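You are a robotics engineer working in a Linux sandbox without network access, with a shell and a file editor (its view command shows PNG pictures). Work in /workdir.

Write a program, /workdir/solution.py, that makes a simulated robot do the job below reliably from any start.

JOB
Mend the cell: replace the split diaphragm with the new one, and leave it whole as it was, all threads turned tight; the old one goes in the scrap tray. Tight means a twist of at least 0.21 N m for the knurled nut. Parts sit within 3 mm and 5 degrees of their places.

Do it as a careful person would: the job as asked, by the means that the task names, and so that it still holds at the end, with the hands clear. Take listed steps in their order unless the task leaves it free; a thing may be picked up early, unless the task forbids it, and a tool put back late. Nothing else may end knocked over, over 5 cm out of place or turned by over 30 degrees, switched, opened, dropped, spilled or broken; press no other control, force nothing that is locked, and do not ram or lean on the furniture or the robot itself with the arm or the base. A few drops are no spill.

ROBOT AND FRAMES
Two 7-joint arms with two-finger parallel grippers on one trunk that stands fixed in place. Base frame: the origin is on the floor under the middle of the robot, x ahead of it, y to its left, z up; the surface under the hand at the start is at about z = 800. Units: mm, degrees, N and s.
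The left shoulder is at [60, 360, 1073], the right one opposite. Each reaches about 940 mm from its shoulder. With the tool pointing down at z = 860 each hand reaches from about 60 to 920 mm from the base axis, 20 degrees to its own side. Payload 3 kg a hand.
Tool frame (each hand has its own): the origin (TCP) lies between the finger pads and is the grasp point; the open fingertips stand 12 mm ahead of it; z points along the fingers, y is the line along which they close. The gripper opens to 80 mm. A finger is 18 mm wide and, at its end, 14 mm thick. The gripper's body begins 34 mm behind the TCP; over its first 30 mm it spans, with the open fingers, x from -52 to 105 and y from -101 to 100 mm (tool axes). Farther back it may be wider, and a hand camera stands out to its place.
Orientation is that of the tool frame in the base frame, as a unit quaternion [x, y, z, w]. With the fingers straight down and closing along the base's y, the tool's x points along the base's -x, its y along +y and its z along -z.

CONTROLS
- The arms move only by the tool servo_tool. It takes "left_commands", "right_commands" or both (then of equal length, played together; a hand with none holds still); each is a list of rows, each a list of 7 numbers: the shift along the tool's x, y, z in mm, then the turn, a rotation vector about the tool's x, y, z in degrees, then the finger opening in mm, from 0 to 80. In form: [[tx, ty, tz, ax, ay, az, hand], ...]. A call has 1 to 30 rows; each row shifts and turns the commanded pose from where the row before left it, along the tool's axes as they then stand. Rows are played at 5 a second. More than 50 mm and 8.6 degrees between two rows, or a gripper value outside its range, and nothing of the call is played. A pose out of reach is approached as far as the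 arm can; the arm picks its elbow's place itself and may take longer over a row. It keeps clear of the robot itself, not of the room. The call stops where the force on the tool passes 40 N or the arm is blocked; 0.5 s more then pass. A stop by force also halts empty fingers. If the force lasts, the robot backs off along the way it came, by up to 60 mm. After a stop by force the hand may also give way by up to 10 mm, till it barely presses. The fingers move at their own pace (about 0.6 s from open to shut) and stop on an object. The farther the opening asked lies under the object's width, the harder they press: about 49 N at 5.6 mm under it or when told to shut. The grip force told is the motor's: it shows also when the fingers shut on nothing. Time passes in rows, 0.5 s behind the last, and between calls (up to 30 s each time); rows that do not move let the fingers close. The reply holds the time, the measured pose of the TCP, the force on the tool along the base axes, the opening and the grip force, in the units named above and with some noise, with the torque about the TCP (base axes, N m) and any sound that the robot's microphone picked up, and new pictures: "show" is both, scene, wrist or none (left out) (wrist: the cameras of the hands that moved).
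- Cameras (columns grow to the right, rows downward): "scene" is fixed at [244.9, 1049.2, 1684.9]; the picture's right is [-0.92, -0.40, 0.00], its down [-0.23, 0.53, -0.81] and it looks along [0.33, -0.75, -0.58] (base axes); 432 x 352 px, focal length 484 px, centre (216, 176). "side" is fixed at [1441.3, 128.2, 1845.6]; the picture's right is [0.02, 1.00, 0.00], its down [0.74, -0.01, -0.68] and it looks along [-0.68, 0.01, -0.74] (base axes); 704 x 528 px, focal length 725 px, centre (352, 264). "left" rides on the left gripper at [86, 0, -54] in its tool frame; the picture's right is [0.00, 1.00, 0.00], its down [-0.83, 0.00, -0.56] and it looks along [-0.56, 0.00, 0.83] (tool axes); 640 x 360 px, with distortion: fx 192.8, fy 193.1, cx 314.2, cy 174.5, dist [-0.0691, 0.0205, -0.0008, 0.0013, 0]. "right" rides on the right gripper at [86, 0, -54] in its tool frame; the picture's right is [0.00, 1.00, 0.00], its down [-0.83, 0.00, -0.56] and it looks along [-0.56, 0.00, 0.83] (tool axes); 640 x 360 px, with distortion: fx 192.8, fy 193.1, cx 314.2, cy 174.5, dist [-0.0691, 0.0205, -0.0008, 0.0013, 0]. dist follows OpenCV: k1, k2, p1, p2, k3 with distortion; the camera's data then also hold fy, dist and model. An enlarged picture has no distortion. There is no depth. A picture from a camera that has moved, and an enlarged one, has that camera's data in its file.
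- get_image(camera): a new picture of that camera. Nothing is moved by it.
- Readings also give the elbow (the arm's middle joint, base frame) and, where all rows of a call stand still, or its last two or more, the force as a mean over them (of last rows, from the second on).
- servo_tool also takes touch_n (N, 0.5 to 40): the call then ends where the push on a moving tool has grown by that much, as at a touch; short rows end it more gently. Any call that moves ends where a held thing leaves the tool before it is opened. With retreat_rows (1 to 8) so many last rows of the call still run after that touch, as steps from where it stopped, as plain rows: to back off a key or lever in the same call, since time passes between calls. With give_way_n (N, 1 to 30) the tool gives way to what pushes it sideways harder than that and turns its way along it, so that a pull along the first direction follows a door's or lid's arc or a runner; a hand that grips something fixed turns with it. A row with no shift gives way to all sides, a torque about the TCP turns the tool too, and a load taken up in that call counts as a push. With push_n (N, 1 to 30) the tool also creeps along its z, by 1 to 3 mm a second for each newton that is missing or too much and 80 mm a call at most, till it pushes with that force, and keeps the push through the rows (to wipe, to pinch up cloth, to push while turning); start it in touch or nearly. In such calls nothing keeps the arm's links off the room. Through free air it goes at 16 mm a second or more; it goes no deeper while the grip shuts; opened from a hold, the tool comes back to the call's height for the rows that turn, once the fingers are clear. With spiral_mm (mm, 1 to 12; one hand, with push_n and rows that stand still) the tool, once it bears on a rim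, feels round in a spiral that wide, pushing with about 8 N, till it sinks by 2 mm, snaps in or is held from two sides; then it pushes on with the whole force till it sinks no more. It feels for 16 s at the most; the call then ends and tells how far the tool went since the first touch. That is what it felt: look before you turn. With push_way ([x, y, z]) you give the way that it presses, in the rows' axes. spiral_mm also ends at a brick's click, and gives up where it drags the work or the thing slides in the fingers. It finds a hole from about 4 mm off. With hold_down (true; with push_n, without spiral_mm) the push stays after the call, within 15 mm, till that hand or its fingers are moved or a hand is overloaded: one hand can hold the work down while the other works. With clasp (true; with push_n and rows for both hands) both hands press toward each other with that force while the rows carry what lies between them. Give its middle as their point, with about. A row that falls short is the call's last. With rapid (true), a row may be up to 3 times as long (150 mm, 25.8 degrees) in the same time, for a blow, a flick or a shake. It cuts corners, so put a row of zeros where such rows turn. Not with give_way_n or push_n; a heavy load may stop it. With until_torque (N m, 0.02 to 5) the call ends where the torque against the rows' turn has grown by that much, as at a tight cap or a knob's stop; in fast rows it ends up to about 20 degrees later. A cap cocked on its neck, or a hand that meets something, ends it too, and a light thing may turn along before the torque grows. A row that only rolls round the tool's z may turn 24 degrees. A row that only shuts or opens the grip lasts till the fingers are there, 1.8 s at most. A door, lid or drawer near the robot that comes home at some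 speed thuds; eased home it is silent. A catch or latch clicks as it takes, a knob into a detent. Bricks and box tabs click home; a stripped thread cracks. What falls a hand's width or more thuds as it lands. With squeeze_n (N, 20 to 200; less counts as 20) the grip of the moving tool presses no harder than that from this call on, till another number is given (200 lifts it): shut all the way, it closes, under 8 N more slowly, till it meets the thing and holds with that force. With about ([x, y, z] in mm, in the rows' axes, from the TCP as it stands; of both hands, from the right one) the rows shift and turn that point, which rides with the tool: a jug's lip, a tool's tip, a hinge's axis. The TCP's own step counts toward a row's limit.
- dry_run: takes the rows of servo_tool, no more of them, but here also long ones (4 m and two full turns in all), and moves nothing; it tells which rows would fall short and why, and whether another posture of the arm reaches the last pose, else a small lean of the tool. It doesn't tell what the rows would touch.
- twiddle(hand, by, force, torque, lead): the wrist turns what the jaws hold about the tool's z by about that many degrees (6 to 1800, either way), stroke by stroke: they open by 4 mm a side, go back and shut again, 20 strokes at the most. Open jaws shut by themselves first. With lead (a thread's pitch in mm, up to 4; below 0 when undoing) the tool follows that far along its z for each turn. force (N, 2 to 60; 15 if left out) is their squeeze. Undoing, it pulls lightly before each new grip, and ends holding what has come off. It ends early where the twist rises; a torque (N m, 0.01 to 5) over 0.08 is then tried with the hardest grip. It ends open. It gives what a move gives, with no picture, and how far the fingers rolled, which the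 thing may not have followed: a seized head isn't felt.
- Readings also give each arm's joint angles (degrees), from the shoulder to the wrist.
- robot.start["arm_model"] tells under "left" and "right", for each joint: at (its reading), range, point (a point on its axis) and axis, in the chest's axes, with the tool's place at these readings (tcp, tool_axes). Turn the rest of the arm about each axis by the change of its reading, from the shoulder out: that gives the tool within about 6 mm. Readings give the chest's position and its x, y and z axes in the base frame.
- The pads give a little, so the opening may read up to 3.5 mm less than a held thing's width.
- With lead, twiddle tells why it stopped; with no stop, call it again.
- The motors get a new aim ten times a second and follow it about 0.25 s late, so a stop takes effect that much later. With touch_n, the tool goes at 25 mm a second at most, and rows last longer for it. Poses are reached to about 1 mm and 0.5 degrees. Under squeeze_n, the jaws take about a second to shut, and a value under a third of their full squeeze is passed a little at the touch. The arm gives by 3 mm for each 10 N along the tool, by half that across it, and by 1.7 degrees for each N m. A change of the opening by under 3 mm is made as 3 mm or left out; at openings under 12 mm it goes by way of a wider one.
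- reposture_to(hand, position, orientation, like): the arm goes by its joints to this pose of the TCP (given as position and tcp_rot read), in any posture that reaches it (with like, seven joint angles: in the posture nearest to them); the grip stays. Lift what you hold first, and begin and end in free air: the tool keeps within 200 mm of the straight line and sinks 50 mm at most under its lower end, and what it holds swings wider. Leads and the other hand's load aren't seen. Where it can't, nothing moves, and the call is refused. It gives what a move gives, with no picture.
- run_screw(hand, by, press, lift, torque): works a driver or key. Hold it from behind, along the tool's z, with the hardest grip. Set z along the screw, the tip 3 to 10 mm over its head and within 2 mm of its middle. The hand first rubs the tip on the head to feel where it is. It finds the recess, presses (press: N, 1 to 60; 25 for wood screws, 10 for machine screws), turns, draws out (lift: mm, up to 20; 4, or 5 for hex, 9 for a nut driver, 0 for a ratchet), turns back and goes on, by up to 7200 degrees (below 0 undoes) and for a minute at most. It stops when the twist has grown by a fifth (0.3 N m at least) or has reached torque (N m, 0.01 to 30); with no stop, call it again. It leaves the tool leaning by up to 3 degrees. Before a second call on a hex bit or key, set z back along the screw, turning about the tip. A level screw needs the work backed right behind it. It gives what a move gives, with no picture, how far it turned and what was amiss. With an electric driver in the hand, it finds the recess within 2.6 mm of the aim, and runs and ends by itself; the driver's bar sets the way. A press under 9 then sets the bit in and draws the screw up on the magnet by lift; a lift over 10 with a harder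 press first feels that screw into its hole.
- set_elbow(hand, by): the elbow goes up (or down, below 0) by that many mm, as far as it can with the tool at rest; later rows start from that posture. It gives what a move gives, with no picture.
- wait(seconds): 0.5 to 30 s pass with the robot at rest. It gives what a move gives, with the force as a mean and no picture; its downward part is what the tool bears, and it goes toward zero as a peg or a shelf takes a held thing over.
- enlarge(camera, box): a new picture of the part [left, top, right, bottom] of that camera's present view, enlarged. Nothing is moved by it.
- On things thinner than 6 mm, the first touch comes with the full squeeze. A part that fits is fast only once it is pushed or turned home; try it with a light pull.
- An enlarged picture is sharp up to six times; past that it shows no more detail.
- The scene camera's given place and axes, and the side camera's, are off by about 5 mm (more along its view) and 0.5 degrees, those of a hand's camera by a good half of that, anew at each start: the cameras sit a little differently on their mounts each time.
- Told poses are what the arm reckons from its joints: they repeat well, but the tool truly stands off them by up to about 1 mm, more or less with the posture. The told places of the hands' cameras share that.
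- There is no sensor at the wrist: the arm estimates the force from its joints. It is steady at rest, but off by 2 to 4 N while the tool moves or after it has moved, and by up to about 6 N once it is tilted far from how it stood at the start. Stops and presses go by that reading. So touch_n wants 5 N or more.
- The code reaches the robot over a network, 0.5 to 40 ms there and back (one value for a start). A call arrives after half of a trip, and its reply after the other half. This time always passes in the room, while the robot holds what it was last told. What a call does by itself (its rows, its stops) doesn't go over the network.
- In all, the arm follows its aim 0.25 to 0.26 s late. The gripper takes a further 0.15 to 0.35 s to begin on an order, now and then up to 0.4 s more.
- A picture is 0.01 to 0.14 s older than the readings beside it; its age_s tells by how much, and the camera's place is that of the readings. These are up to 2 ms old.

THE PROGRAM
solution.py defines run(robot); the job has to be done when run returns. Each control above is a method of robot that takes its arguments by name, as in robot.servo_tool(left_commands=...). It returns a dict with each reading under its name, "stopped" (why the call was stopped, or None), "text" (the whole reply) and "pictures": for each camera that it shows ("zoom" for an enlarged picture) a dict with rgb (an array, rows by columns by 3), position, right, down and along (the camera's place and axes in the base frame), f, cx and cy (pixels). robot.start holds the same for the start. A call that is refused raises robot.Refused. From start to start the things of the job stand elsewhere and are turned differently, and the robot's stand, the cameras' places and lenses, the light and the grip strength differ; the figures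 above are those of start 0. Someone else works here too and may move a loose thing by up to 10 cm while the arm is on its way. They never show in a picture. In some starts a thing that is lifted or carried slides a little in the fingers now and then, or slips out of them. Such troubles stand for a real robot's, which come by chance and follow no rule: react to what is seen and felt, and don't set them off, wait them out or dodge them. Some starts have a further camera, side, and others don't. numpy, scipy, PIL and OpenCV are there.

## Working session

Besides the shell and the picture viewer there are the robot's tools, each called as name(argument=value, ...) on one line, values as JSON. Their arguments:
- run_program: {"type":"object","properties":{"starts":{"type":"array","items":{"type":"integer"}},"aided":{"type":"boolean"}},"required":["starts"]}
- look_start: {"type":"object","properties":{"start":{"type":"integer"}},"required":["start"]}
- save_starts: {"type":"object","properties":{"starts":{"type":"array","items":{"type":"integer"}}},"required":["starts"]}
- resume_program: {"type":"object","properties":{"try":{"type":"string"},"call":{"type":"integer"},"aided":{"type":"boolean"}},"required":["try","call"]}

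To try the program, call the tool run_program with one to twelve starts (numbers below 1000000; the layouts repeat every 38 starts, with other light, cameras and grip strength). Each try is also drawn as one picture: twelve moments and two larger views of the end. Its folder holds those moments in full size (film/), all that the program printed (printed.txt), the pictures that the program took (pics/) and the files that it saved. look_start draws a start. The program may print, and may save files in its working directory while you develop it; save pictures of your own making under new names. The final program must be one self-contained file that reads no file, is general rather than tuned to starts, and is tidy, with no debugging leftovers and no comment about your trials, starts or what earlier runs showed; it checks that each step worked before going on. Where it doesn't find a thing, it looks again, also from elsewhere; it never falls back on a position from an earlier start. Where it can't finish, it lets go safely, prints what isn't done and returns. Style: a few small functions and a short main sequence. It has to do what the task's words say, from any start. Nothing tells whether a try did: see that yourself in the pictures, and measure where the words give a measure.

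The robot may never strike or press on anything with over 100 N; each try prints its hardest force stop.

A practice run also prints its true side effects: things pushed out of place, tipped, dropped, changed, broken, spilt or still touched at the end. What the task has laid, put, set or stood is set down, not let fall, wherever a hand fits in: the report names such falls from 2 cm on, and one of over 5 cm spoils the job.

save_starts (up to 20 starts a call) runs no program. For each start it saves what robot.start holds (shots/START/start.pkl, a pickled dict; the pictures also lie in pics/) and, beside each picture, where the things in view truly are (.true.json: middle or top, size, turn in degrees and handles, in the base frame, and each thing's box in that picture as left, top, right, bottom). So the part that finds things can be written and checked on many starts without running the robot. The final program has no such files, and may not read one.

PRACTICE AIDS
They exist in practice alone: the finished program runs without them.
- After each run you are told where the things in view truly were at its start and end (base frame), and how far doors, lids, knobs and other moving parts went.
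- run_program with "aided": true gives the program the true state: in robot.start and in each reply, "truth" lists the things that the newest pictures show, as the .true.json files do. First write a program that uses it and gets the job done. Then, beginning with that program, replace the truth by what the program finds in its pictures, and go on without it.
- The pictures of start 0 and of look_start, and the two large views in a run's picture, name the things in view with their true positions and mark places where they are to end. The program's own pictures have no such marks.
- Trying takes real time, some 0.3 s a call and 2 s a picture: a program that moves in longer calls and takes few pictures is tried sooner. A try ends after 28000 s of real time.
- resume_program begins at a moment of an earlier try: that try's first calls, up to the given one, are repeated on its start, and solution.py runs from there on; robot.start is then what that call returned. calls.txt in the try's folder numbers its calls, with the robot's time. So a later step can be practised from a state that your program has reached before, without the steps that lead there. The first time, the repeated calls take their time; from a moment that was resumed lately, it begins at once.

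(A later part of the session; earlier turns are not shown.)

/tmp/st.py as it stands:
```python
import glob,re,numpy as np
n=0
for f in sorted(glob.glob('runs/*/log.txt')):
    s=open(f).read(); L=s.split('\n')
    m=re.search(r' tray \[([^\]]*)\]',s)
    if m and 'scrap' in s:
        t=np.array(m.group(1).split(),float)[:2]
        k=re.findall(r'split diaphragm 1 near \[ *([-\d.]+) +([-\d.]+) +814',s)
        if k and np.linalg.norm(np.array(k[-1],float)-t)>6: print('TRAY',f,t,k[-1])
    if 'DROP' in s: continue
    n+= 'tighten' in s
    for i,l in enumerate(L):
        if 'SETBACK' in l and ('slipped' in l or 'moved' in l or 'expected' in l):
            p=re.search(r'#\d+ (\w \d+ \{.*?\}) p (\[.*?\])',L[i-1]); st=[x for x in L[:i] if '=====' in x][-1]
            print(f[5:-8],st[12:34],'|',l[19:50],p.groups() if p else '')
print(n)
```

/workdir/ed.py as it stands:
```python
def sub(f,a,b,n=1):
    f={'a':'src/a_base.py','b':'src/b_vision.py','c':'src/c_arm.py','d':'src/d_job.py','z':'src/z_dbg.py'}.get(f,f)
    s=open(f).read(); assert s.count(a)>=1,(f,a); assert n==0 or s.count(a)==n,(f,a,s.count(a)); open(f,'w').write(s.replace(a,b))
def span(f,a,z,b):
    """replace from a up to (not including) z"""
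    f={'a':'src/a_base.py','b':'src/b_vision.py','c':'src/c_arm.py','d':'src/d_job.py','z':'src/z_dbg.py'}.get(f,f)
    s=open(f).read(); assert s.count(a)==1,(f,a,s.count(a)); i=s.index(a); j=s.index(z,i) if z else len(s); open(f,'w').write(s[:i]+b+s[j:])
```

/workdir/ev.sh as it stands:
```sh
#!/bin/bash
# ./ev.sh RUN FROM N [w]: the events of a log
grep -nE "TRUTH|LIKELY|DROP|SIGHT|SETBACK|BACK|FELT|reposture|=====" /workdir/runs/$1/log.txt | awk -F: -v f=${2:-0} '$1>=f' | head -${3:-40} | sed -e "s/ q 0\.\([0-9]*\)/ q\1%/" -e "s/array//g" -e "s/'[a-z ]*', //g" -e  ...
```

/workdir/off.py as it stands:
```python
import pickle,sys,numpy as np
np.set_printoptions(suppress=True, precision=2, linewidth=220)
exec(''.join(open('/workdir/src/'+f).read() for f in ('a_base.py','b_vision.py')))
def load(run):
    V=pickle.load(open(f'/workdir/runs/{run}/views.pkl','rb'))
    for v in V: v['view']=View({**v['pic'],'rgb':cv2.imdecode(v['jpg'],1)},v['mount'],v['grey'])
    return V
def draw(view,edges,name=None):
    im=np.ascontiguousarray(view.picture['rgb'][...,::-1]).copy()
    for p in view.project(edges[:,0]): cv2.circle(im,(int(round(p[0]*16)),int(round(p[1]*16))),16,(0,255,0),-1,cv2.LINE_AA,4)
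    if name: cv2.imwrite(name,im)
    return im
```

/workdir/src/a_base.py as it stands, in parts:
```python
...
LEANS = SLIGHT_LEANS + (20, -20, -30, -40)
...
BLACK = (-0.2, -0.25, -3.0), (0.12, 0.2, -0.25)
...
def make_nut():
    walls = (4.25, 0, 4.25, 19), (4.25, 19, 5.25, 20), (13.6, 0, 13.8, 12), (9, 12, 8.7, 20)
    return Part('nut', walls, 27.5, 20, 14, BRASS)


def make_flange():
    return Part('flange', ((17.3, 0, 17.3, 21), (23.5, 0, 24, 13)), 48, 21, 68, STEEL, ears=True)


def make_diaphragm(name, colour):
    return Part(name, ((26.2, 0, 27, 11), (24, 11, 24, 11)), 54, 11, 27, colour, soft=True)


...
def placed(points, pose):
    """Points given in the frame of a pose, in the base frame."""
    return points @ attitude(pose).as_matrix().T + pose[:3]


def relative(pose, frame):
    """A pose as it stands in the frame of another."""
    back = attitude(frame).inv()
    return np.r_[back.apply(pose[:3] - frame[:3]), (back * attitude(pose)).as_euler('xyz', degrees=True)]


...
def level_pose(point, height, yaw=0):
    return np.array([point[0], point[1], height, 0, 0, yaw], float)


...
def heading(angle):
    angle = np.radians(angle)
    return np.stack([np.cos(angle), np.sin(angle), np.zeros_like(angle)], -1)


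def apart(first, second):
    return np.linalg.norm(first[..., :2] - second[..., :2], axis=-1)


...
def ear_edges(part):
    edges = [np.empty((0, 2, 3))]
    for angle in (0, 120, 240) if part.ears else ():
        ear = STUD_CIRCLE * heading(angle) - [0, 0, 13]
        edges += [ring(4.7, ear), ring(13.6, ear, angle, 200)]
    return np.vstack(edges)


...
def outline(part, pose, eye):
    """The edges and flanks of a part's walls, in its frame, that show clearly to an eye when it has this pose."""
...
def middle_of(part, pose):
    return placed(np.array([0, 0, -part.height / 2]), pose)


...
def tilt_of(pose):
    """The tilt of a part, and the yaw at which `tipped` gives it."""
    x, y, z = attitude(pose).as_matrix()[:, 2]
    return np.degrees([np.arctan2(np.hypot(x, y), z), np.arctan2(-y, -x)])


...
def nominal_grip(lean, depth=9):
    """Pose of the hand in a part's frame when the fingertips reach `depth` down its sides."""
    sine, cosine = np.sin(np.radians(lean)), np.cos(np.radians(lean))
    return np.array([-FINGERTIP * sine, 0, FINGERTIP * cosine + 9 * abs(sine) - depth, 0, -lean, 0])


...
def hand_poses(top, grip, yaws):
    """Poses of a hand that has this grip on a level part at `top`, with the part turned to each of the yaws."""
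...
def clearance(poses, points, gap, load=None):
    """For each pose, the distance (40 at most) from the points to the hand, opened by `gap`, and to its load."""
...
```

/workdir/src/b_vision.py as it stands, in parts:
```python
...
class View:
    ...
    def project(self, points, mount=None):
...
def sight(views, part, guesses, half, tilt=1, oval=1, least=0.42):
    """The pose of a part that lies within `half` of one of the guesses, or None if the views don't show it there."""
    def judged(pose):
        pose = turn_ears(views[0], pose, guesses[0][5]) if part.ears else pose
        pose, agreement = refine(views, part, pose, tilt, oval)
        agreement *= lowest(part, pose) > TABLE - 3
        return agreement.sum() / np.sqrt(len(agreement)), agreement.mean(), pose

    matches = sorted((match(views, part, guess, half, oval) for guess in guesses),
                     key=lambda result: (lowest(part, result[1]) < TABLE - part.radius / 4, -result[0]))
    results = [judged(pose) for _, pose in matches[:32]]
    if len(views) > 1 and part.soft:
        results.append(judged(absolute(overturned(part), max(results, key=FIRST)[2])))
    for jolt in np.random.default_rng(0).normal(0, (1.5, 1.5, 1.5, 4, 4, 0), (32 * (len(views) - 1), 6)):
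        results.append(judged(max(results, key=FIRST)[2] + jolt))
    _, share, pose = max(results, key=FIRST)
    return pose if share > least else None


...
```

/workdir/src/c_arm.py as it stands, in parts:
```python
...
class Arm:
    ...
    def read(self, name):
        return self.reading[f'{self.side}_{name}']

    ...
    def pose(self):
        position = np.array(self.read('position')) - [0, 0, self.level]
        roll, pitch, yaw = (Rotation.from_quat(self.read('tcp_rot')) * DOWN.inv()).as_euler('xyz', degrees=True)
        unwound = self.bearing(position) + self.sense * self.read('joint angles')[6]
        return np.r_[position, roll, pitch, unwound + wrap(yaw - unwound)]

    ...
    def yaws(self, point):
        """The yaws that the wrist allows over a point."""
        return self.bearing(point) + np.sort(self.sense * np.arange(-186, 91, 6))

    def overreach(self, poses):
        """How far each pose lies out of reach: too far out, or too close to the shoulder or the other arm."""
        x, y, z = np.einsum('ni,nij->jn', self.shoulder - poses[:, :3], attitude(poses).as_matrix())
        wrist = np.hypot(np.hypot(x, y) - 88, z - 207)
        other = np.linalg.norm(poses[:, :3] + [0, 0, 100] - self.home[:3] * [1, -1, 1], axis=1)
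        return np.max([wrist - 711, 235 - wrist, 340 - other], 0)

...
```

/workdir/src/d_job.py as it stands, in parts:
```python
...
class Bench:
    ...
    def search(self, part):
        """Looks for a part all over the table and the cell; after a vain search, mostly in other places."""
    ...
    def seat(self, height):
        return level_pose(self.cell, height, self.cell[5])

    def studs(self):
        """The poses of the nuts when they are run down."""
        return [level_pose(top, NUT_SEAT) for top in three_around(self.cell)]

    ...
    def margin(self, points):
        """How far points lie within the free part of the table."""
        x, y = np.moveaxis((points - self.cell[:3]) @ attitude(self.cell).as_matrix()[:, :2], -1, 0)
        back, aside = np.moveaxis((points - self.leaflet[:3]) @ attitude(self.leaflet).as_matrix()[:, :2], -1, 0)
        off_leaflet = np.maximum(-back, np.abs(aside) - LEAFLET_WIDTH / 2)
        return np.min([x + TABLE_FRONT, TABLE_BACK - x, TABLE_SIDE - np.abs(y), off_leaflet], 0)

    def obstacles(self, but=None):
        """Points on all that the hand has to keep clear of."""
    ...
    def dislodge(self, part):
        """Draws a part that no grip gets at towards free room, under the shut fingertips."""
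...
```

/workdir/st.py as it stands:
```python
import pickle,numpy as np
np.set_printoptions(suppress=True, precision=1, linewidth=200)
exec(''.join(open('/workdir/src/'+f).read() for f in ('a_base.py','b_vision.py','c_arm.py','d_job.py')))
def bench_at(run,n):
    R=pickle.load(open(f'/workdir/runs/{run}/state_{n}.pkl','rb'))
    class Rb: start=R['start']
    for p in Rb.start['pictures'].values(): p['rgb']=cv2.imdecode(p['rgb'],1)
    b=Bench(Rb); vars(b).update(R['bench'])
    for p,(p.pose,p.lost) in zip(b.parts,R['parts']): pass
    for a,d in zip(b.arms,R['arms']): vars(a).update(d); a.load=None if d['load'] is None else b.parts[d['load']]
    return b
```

View /workdir/runs/035_start25/film.png

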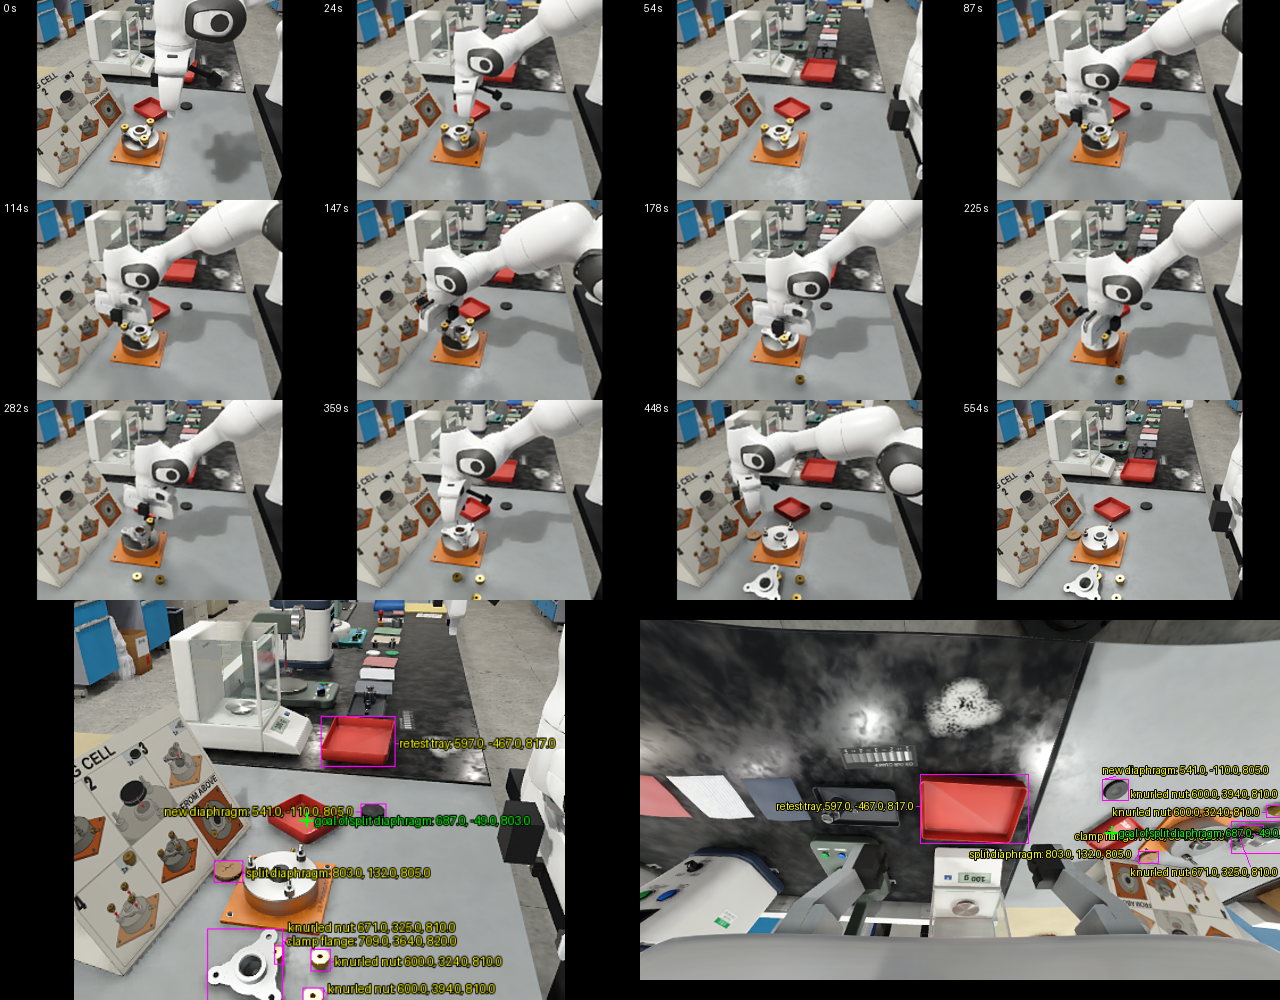

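```bash
cd /workdir && cat > feas.py <<'EOF'
exec(open('/workdir/st.py').read())
import sys,glob,re,collections
def state(run,name):
    n=re.search(r'===== %s call (\d+)'%name,open(f'runs/{run}/log.txt').read()).group(1); return bench_at(run,int(n))
def best(b,p,depth,leans,step=6,need=3):
    O=b.obstacles(but=p)
    for arm in b.arms:
        for lean in leans:
            g=nominal_grip(lean,depth); y=arm.yaws(p.pose); y=np.arange(y[0],y[-1]+.1,step); P=hand_poses(p.pose,g,y); P=P[arm.overreach(P)<0]
            if len(P) and clearance(P,O,p.width+11).max()>=need: return True
    return False
class Go(Exception): pass
def can_dislodge(b,p):
    def tr(*a): raise Go
    b.travel=tr
    try: b.dislodge(p)
    except Go: return True
    except Setback: return False
    finally: p.lost=False
rng=np.random.default_rng(0)
for run in sys.argv[2:]:
    kind=sys.argv[1]
    b=state(run,'fit the new diaphragm' if kind=='cup' else 'screw a nut on'); p=b.new if kind=='cup' else b.nuts[0]; C=collections.Counter(); bad=[]
    if kind=='nut': b.nuts[1].pose=b.studs()[1]
    while C['n']<150:
        q=b.cell[:3]+rng.uniform(60,200)*heading(rng.uniform(0,360)); l=relative(level_pose(q,0),b.seat(0)); r=p.radius
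        onplate=abs(l[0])<85 and abs(l[1])<89
        if np.hypot(l[0],l[1])<67+r: continue
        p.pose=level_pose(q,800+p.height+8*onplate); O=b.obstacles(but=p); O=O[(O[:,2]<p.pose[2]+3)&((O[:,2]>809)|(not onplate))]
        if apart(O,q).min()<r or b.margin(q)<r or apart(q,b.tray)<95: continue
        C['n']+=1
        if best(b,p,9,LEANS): continue
        C['none']+=1; a=best(b,p,9,LEANS,2); c=best(b,p,5,LEANS); d=best(b,p,5,LEANS,2); e=best(b,p,5,LEANS+(3,-3,30,-48),2,0.5); f=can_dislodge(b,p)
        C['fine']+=a; C['shallow']+=c; C['both']+=d; C['all']+=e; C['disl']+=f; C['disl only']+=f and not c
        bad.append((int(l[0]),int(l[1]),int(c),int(e),int(f)))
    print(run,dict(C),bad,flush=True)
EOF
(python3 feas.py cup 034_start761 034_start765 034_start773 034_start777 034_start778 > /tmp/f1 2>&1 & python3 feas.py nut 034_start761 034_start765 034_start773 034_start777 034_start778 > /tmp/f2 2>&1; wait); cat /tmp/f1 /tmp/f2 | tr -d ' '
```

```text
034_start761{'n':150,'none':6,'fine':2,'shallow':3,'both':4,'all':6,'disl':2,'dislonly':1}[(-54,122,0,1,0),(146,1,0,1,1),(128,-4,1,1,0),(116,4,1,1,0),(115,-1,0,1,0),(139,-7,1,1,1)]
034_start765{'n':150,'none':8,'fine':1,'shallow':3,'both':3,'all':6,'disl':3,'dislonly':0}[(121,4,0,0,0),(150,22,1,1,1),(135,27,1,1,1),(119,-31,0,1,0),(137,-48,0,1,0),(133,32,1,1,1),(127,-27,0,0,0),(143,-39,0,1,0)]
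034_start773{'n':150,'none':15,'fine':1,'shallow':9,'both':9,'all':13,'disl':4,'dislonly':2}[(130,-77,1,1,1),(123,-20,1,1,0),(128,-33,1,1,0),(143,-12,0,0,1),(120,-22,1,1,0),(130,25,1,1,1),(122,-39,1,1,0),(112,-8,0,1,0),(134,-45,0,0,0),(146,17,0,1,0),(126,25,1,1,0),(112,5,0,1,0),(122,7,1,1,0),(123,-3,1,1,0),(129,-55,0,1,1)]
034_start777{'n':150,'none':8,'fine':1,'shallow':2,'both':2,'all':8,'disl':7,'dislonly':5}[(-41,126,0,1,1),(45,-87,0,1,1),(52,-124,0,1,1),(73,-83,0,1,0),(72,-115,1,1,1),(62,-119,0,1,1),(80,62,1,1,1),(-41,127,0,1,1)]
034_start778{'n':150}[]
034_start761{'n':150,'none':2,'fine':0,'shallow':2,'both':2,'all':2,'disl':2,'dislonly':0}[(128,-4,1,1,1),(116,4,1,1,1)]
034_start765{'n':150,'none':10,'fine':1,'shallow':1,'both':1,'all':3,'disl':2,'dislonly':1}[(139,-3,0,1,0),(21,-84,0,0,0),(175,27,1,1,1),(11,-83,0,0,0),(22,-82,0,0,0),(108,15,0,0,0),(121,4,0,0,0),(-27,-82,0,1,1),(17,-83,0,0,0),(14,-85,0,0,0)]
034_start773{'n':150,'none':4,'fine':0,'shallow':0,'both':0,'all':4,'disl':0,'dislonly':0}[(107,0,0,1,0),(117,-38,0,1,0),(134,-56,0,1,0),(107,9,0,1,0)]
034_start777{'n':150,'none':27,'fine':2,'shallow':2,'both':4,'all':11,'disl':5,'dislonly':4}[(75,-46,0,0,0),(75,-82,0,0,0),(83,41,0,1,0),(36,-77,0,1,0),(104,9,0,0,0),(84,-21,0,0,0),(104,93,0,1,1),(101,24,0,0,0),(18,-80,0,0,0),(118,30,0,0,0),(83,-62,0,0,0),(84,-24,0,0,0),(82,-60,0,0,0),(62,-59,0,1,0),(63,-62,0,1,0),(102,-101,0,1,1),(114,69,1,1,1),(72,-53,0,0,0),(59,-62,0,1,0),(112,-90,0,1,1),(39,-74,1,1,0),(96,-102,0,1,1),(78,-73,0,0,0),(111,-19,0,0,0),(34,-75,0,0,0),(106,50,0,0,0),(112,-5,0,0,0)]
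034_start778{'n':150,'none':3,'fine':0,'shallow':0,'both':0,'all':2,'disl':1,'dislonly':1}[(-22,-87,0,1,1),(-21,-80,0,0,0),(-10,-85,0,1,0)]
```

```bash
cd /workdir && for r in 23 24; do grep -n -B5 "does not come free" runs/035_start$r/log.txt | sed -e "s/stopped in row \([0-9]*\) ([a-z]* hand): /STOP r\1 /" -e "s/'//g" -e "s/, /,/g" -e "s/  */ /g" -e "s/ T \[[^]]*\]//" -e "s/ j \[[^]]*\]//" | cut -c1-170; done;  grep -n -B7 "missed" runs/035_start30/log.txt | sed -e "s/stopped in row \([0-9]*\) ([a-z]* hand): /STOP r\1 /" -e "s/'//g" -e "s/, /,/g" -e "s/  */ /g" -e "s/ T \[[^]]*\]//" -e "s/ j \[[^]]*\]//" | cut -c1-170; ./ev.sh 035_start28 $(grep -n "===== fit the new" runs/035_start28/log.txt | cut -d: -f1) 16 200
```

```text
249- 464.2 #238 l 2 {touch_n: 8} p [539.7,443.8,815.5] F [0.6,-1.3,1.3] o 68.0 0.0 
250- 466.0 #239 l 1 {squeeze_n: 45} p [539.8,443.7,815.4] F [-0.1,-1.9,1.6] o 45.8 2.6 
251- 466.6 #240 l 9 {touch_n: 20} p [539.8,443.9,820.5] F [0.4,-1.3,-0.4] o 37.2 8.3 STOP r2 the held thing left the tool; the commanded pose is now the 
252- 468.2 #241 l 3 {touch_n: 25} p [540.0,444.2,815.7] F [1.0,-1.3,2.8] o 44.8 3.7 
253- 469.3 #242 l 1 {} p [539.9,444.1,814.6] F [0.2,-1.2,-0.2] o 62.8 0.0 
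254: 469.3 SETBACK the split diaphragm does not come free
--
380- 707.6 #362 l 2 {touch_n: 8} p [691.6,98.3,816.1] F [0.3,-0.8,0.6] o 68.0 0.1 
381- 709.2 #363 l 1 {squeeze_n: 45} p [691.5,98.3,816.4] F [0.8,-0.6,0.6] o 44.6 7.5 
382- 709.6 #364 l 9 {touch_n: 20} p [691.5,98.4,816.6] F [0.6,-0.4,0.3] o 44.4 5.7 STOP r1 the held thing left the tool; the commanded pose is now the 
383- 710.5 #365 l 2 {touch_n: 25} p [691.6,98.3,816.2] F [-0.4,0.2,3.0] o 44.2 4.4 
384- 711.6 #366 l 1 {} p [691.4,98.4,815.7] F [0.3,-0.4,-0.6] o 63.2 0.0 
385: 711.6 SETBACK the new diaphragm does not come free
252- 484.2 #243 r 2 {touch_n: 8} p [500.5,-0.3,814.7] F [0.5,-0.4,0.4] o 68.0 0.1 
253- 486.0 #244 r 1 {squeeze_n: 45} p [500.4,-0.7,815.0] F [1.1,-0.7,0.1] o 45.7 2.6 
254- 486.6 #245 r 9 {touch_n: 20} p [500.4,-0.6,819.5] F [0.5,0.0,-0.9] o 45.2 3.5 STOP r2 the held thing left the tool; the commanded pose is now the 
255- 487.5 #246 r 2 {touch_n: 25} p [500.3,-0.7,814.7] F [0.7,0.6,-0.3] o 45.0 3.2 
256- 488.6 #247 r 1 {} p [500.3,-0.7,814.8] F [0.6,0.5,-0.7] o 63.0 0.0 
257: 488.6 SETBACK the split diaphragm does not come free
333- 649.9 #320 l 1 {} p [625.5,232.4,883.5] F [-2.0,0.3,0.8] o 41.6 0.0 
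334- 649.9 SIGHT #321 nut 1 near [625.91 232.63 820.42] -> OK mid [624.6 233.66 810.52] tilt [ 0. -156.] yaw -13 q87% e10 [(knurled n,[625.0,233.0,810.0],0)]
335- 652.8 #322 l 11 {touch_n: 8} p [625.3,233.3,835.5] F [-1.0,0.7,1.2] o 41.6 0.0 
336- 653.9 #323 l 3 {touch_n: 8} p [625.2,233.0,827.8] F [-2.0,-1.2,0.5] o 41.6 0.1 
337- 654.9 #324 l 2 {touch_n: 8} p [623.9,234.5,823.2] F [-2.6,-0.2,0.6] o 41.6 0.0 
338- 656.0 #325 l 1 {squeeze_n: 45} p [623.9,234.5,823.2] F [-2.6,-0.1,0.6] o 18.7 0.0 
339- 657.1 #326 l 1 {} p [623.9,234.5,823.2] F [-2.5,-0.3,0.8] o 41.6 0.0 
340: 657.1 SETBACK the fingers missed the nut
235: 455 ===== fit the new diaphragm call 227
240: 467 SIGHT #232 new diaphragm 1 near [572 106 811] -> OK mid [569 111 805] tilt [1 156] yaw 173 q92% e8 [[569,111,805],0]
241: 467 SETBACK the new diaphragm has moved
244: 470 SIGHT #235 new diaphragm 1 near [569 111 811] -> OK mid [569 111 805] tilt [1 151] yaw 173 q97% e8 [[569,111,805],0]
247: 474 SETBACK something is in the way of the new diaphragm
250: 478 SIGHT #240 new diaphragm 1 near [569 111 811] -> NONE mid [583 102 804] tilt [1 149] yaw 173 q13% e1 []
251: 478 SETBACK the new diaphragm is not where it was expected
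255: 483 TRUTH [[599,162,805],0,[743,-157,809],0]
256: 483 LIKELY #244 new diaphragm [[599,162,805],[699,75,860],[671,51,860]]
259: 490 SIGHT #248 new diaphragm 2 near [599 162 807] -> OK mid [599 162 806] tilt [1 162] yaw 353 q97% e11 rival 169 7 [[599,162,805],0]
262: 502 SIGHT #251 new diaphragm 1 near [599 162 811] -> OK mid [599 162 805] tilt [1 147] yaw 353 q91% e7 [[599,162,805],0]
269: 513 DROP new diaphragm at [-103 71 930]
272: 514 SETBACK the new diaphragm slipped out of the fingers
276: 519 TRUTH [[597,161,805],0,[743,-157,809],0]
277: 519 LIKELY #263 new diaphragm [[594,160,805],[668,64,860],[707,81,860]]
280: 525 SIGHT #267 new diaphragm 2 near [594 160 807] -> OK mid [597 161 805] tilt [1 144] yaw 247 q96% e11 rival 166 7 [[597,161,805],0]
```

```bash
cd /workdir && cat > /tmp/e.py <<'EOF'
from ed import *
sub('b', """    results = [judged(pose) for _, pose in matches[:32]]
""", """    results = [judged(guesses[0])] + [judged(pose) for _, pose in matches[:32]]
""")
EOF
PYTHONPATH=. python3 /tmp/e.py
cat > reg3.py <<'EOF'
# python3 reg3.py 'glob' : replays one-view sightings and compares with the truth
exec(open('/workdir/off.py').read())
import glob,os,collections,re
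def mk(name): return {'nut':make_nut(),'flange':make_flange()}.get(name) or make_diaphragm(name,BLACK)
_refine=refine; R=[]
def refine(*a):
    r=_refine(*a); R.append(r); return r
G=collections.defaultdict(list)
def err(part,p,c):
    m=middle_of(part,p)
    if part.ears: return min((placed(13.4*heading(a)-[0,0,10.5],p)-c for a in (0.,120.,240.)),key=np.linalg.norm)
    return m-c
for run in sorted(sum([glob.glob('runs/'+a) for a in sys.argv[1:]],[])):
    run=os.path.basename(run); V={v['n']:v for v in load(run)}
    for v in V.values():
        for name,ns,guesses,a,k,r,best in v['sights']:
            if len(ns)==2: continue
            part=mk(name); R.clear()
            p=sight([V[n]['view'] for n in ns],part,guesses,*a,**k); q,ag=max(R,key=lambda r:r[1].sum()/np.sqrt(len(r[1]))) if p is None else next(r for r in R if r[0] is p)
            tr=[np.array(t['centre']) for t in v['truth'] or [] if 'centre' in t and name.split()[0] in t['name'] and np.linalg.norm(np.array(t['centre'])-guesses[0][:3])<25]
            kind='hand' if len(a)>1 else 'confirm' if tilt_of(guesses[0])[0]<7 else 'tumbled'
            c=tr[0] if tr else np.full(3,np.nan)
            row=np.r_[best[1],ag.mean(),err(part,best[0],c),err(part,q,c),tilt_of(best[0])[0],tilt_of(q)[0]]
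            G[name,kind,bool(tr)].append(row)
            if tr and (ag.mean()<0.55 or np.abs(row[2:8]).max()>2.2) or not tr and v['truth'] and ag.mean()>0.4 or r is not None and np.abs(q-best[0])[:3].max()>1.5: print(run,ns,name,kind,row,(q-best[0])[:3] if not tr else '')
for k in sorted(G):
    g=np.array(G[k]); print(k,len(g),'q old',np.percentile(g[:,0],[0,50,100]),'new',np.percentile(g[:,1],[0,50,100]),'rms old',np.sqrt((g[:,2:5]**2).mean(0)),'new',np.sqrt((g[:,5:8]**2).mean(0)))
EOF
(python3 reg3.py '035_*' > /tmp/f1 2>&1 & python3 reg3.py '034_*' > /tmp/f2 2>&1; wait); cat /tmp/f1; grep ^034 /tmp/f2 | tr -s ' '
```

```text
035_start21 [267] new diaphragm tumbled [ 0.63  0.63 -0.93  8.49  1.96 -0.93  8.49  1.96 21.29 21.29] 
035_start21 [271] new diaphragm tumbled [ 0.61  0.61 -3.43 13.32  5.05 -3.43 13.32  5.05 21.11 21.11] 
035_start21 [275] new diaphragm tumbled [ 0.61  0.61 -3.22 11.34  3.85 -3.22 11.34  3.85 21.16 21.16] 
035_start21 [294] new diaphragm tumbled [ 0.61  0.61 -4.67 12.45  5.31 -4.67 12.45  5.31 22.61 22.61] 
035_start21 [298] new diaphragm tumbled [ 0.58  0.58 -4.09 12.29  4.63 -4.09 12.29  4.63 22.29 22.29] 
035_start21 [317] new diaphragm tumbled [ 0.61  0.61 -4.69 12.72  4.93 -4.69 12.72  4.93 22.58 22.58] 
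035_start22 [271] flange confirm [ 0.43  0.81 -4.17  5.81 -0.04 -0.25  0.06  0.51  1.69  0.08] 
035_start22 [277] flange confirm [ 0.42  0.8  -3.71  4.96 -0.9  -0.33 -0.01  0.64  1.59  0.1 ] 
035_start22 [283] flange confirm [ 0.46  0.81 -3.74  5.18 -0.76 -0.58  0.06  0.69  2.12  0.1 ] 
035_start22 [289] flange confirm [ 0.36  0.8  -2.16  5.06 -1.57 -0.5  -0.06  0.89  0.08  0.12] 
035_start23 [235] split diaphragm tumbled [  0.67   0.7    0.49   0.53  -1.62  -0.15  -0.43   0.09 179.1  178.41] 
035_start27 [314] new diaphragm confirm [ 0.57  0.57  3.47 -1.41 -3.16  3.47 -1.41 -3.16  0.32  0.32] 
035_start27 [317] new diaphragm confirm [ 0.52  0.53  5.18 -2.06 -4.21  4.83 -1.94 -3.78  0.93  0.87] 
035_start30 [196] flange hand [  0.34   0.34  -1.   -10.48  -2.1   -1.   -10.48  -2.1    4.14   4.14] 
('flange', 'confirm', False) 11 q old [0.63 0.82 0.87] new [0.63 0.82 0.87] rms old [nan nan nan] new [nan nan nan]
('flange', 'confirm', True) 40 q old [0.36 0.69 0.85] new [0.6  0.79 0.85] rms old [1.17 1.75 0.59] new [0.38 0.54 0.55]
('flange', 'hand', False) 4 q old [0.59 0.76 0.78] new [0.6  0.76 0.78] rms old [nan nan nan] new [nan nan nan]
('flange', 'hand', True) 13 q old [0.34 0.76 0.8 ] new [0.34 0.76 0.8 ] rms old [0.42 2.94 0.67] new [0.42 2.94 0.67]
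('flange', 'tumbled', True) 3 q old [0.75 0.75 0.9 ] new [0.75 0.75 0.9 ] rms old [0.53 0.22 0.48] new [0.52 0.22 0.49]
('new diaphragm', 'confirm', False) 9 q old [0.13 0.88 0.95] new [0.13 0.88 0.95] rms old [nan nan nan] new [nan nan nan]
('new diaphragm', 'confirm', True) 35 q old [0.52 0.91 0.97] new [0.53 0.91 0.97] rms old [1.11 0.59 1.14] new [1.06 0.58 1.09]
('new diaphragm', 'hand', False) 3 q old [0.84 0.89 0.98] new [0.84 0.89 0.98] rms old [nan nan nan] new [nan nan nan]
('new diaphragm', 'hand', True) 9 q old [0.81 0.88 0.96] new [0.81 0.88 0.96] rms old [0.56 0.43 0.6 ] new [0.56 0.43 0.6 ]
('new diaphragm', 'tumbled', True) 6 q old [0.58 0.61 0.63] new [0.58 0.61 0.63] rms old [ 3.73 11.87  4.44] new [ 3.73 11.87  4.44]
('nut', 'confirm', False) 10 q old [0.81 0.87 0.9 ] new [0.81 0.87 0.9 ] rms old [nan nan nan] new [nan nan nan]
('nut', 'confirm', True) 101 q old [0.8  0.87 0.93] new [0.8  0.87 0.93] rms old [0.33 0.45 0.29] new [0.33 0.45 0.29]
('nut', 'hand', False) 4 q old [0.83 0.85 0.87] new [0.83 0.85 0.87] rms old [nan nan nan] new [nan nan nan]
('nut', 'hand', True) 47 q old [0.77 0.84 0.9 ] new [0.77 0.84 0.9 ] rms old [0.36 0.51 0.31] new [0.36 0.51 0.31]
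('nut', 'tumbled', False) 6 q old [0.69 0.74 0.86] new [0.69 0.74 0.86] rms old [nan nan nan] new [nan nan nan]
('nut', 'tumbled', True) 12 q old [0.67 0.8  0.88] new [0.67 0.81 0.88] rms old [0.53 0.86 0.84] new [0.53 0.85 0.84]
('split diaphragm', 'confirm', False) 5 q old [0.8  0.84 0.91] new [0.8  0.84 0.91] rms old [nan nan nan] new [nan nan nan]
('split diaphragm', 'confirm', True) 27 q old [0.74 0.88 0.94] new [0.74 0.88 0.94] rms old [0.54 0.53 0.73] new [0.54 0.53 0.74]
('split diaphragm', 'hand', False) 2 q old [0.88 0.89 0.9 ] new [0.88 0.89 0.9 ] rms old [nan nan nan] new [nan nan nan]
('split diaphragm', 'hand', True) 9 q old [0.88 0.91 0.95] new [0.88 0.91 0.95] rms old [0.63 0.65 0.7 ] new [0.63 0.65 0.7 ]
('split diaphragm', 'tumbled', True) 9 q old [0.67 0.73 0.84] new [0.68 0.74 0.84] rms old [0.54 0.38 0.92] new [0.51 0.39 0.64]
```

```bash
cd /workdir && cat > /tmp/t.py <<'EOF'
exec(open('/workdir/off.py').read())
def mk(name): return {'nut':make_nut(),'flange':make_flange()}.get(name) or make_diaphragm(name,BLACK)
_refine=refine; R=[]
def refine(*a):
    r=_refine(*a); R.append(r); return r
ims=[]
for run,n in (('035_start21',267),('035_start21',294),('035_start27',314),('035_start30',196)):
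    V={v['n']:v for v in load(run)}; v=V[n]; name,ns,guesses,a,k,r,best=v['sights'][0]; part=mk(name); R.clear()
    sight([v['view']],part,guesses,*a,**k); print(run,n,[(t['name'],t['centre'],t['tilt']) for t in v['truth'] if name.split()[0] in t['name']], guesses[0])
    for p,ag in R: print('   ',middle_of(part,p),tilt_of(p),len(ag),ag.mean().round(2))
    im=draw(v['view'],placed(np.vstack([outline(part,best[0],v['view'].eye),ear_edges(part)]),best[0]))
    for p in v['view'].project(placed(np.vstack([outline(part,guesses[0],v['view'].eye),ear_edges(part)]),guesses[0])[:,0]): cv2.circle(im,(int(p[0]),int(p[1])),2,(0,0,255),-1)
    ims.append(cv2.resize(im,(800,450)))
cv2.imwrite('/tmp/m.png',np.vstack([np.hstack(ims[:2]),np.hstack(ims[2:])]))
EOF
python3 /tmp/t.py; ./ev.sh 035_start27 $(grep -n "#314" runs/035_start27/log.txt | cut -d: -f1) 10 200;  grep -n -B12 "#314" runs/035_start27/log.txt | grep -E "SIGHT|DROP|SETB" | cut -c1-200
```

```text
035_start21 267 [('new diaphragm', [665.0, 78.0, 857.0], 14)] [663.84  81.51 863.82 -11.25 -18.37 329.  ]
    [664.26  79.94 858.58] [ 21.22 -63.12] 60 0.24
    [661.61  90.14 861.55] [ 21.44 -62.38] 57 0.61
    [661.68  90.33 861.7 ] [ 21.46 -62.84] 57 0.61
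    [664.07  86.49 858.96] [ 21.29 -62.9 ] 59 0.63
035_start21 294 [('new diaphragm', [663.0, 77.0, 857.0], 15)] [661.53  80.13 864.97   1.7  -22.72 -61.7 ]
    [661.42  79.31 861.22] [ 22.72 -57.29] 59 0.29
    [661.26  84.64 858.59] [ 22.82 -56.52] 57 0.57
    [658.34  89.43 862.3 ] [ 22.63 -57.29] 55 0.6
    [658.33  89.45 862.31] [ 22.61 -56.99] 55 0.61
035_start27 314 [('new diaphragm', [732.0, 70.0, 856.0], 11)] [732.96  67.49 858.     0.     0.     0.63]
    [731.6   70.21 857.18] [   0.22 -102.74] 66 0.49
    [731.63  70.18 857.16] [  0.18 -94.66] 66 0.5
    [735.47  68.59 852.84] [  0.32 -32.83] 67 0.57
    [736.25  68.37 852.35] [  0.46 -63.89] 67 0.57
035_start30 196 [('clamp flange', [617.0, 333.0, 845.0], 8)] [605.18 332.4  856.     0.     0.     1.76]
    [603.45 333.36 848.55] [  2.11 149.35] 359 0.3
    [605.86 325.22 839.72] [  5.23 159.91] 368 0.29
    [604.83 329.88 843.81] [  4.14 125.67] 368 0.34
    [602.67 331.8  846.32] [  6.59 151.99] 369 0.31
    [603.48 333.26 848.47] [  2.09 152.17] 359 0.3
    [606.73 327.62 841.62] [8.78 3.67] 353 0.21
    [606.37 330.59 846.71] [ 4.86 34.71] 356 0.25
328: 653 SIGHT #314 new diaphragm 1 near [732 67 858] -> OK mid [735 68 852] tilt [0 -33] yaw 1 q57% e5 [[732,70,856],11]
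329: 653 SETBACK the new diaphragm does not sit right
332: 656 SIGHT #317 new diaphragm 1 near [735 68 858] -> OK mid [737 67 851] tilt [1 -39] yaw 1 q52% e4 [[732,70,856],11]
339: 666 SIGHT #324 new diaphragm 1 near [732 67 893] -> OK mid [728 67 891] tilt [9 -76] yaw 1 q81% e6 [[728,68,891],9]
345: 673 SIGHT #330 new diaphragm 1 near [732 67 858] -> OK mid [732 67 852] tilt [1 172] yaw 1 q88% e7 [[733,67,852],0]
351: 682 FELT [732 67 858] 0 [732 67 858 0 0 0]
352: 682 SIGHT #336 new diaphragm 1 near [732 67 858] -> OK mid [732 67 852] tilt [1 173] yaw 1 q86% e7 [[733,67,852],0]
353: 682 ===== fit the flange call 336
356: 686 SIGHT #339 flange 1 near [742 246 821] -> OK mid [742 246 810] tilt [0 135] yaw -1 q79% e15 [[756,246,810],0]
363: 697 SIGHT #346 flange 1 near [732 67 914] -> OK mid [733 67 903] tilt [0 26] yaw 2 q78% e15 [[747,68,903],0]
322- 647.7 SIGHT #308 new diaphragm 1 near [732.96  67.49 893.  ] -> OK mid [733.12  67.72 887.17] tilt [  0. -77.] yaw 1 q87% e7  [('new diaph', [733.0, 68.0, 888.0], 0)]
328: 653.8 SIGHT #314 new diaphragm 1 near [732.96  67.49 858.  ] -> OK mid [735.47  68.59 852.84] tilt [  0. -33.] yaw 1 q57% e5  [('new diaph', [732.0, 70.0, 856.0], 11)]
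```

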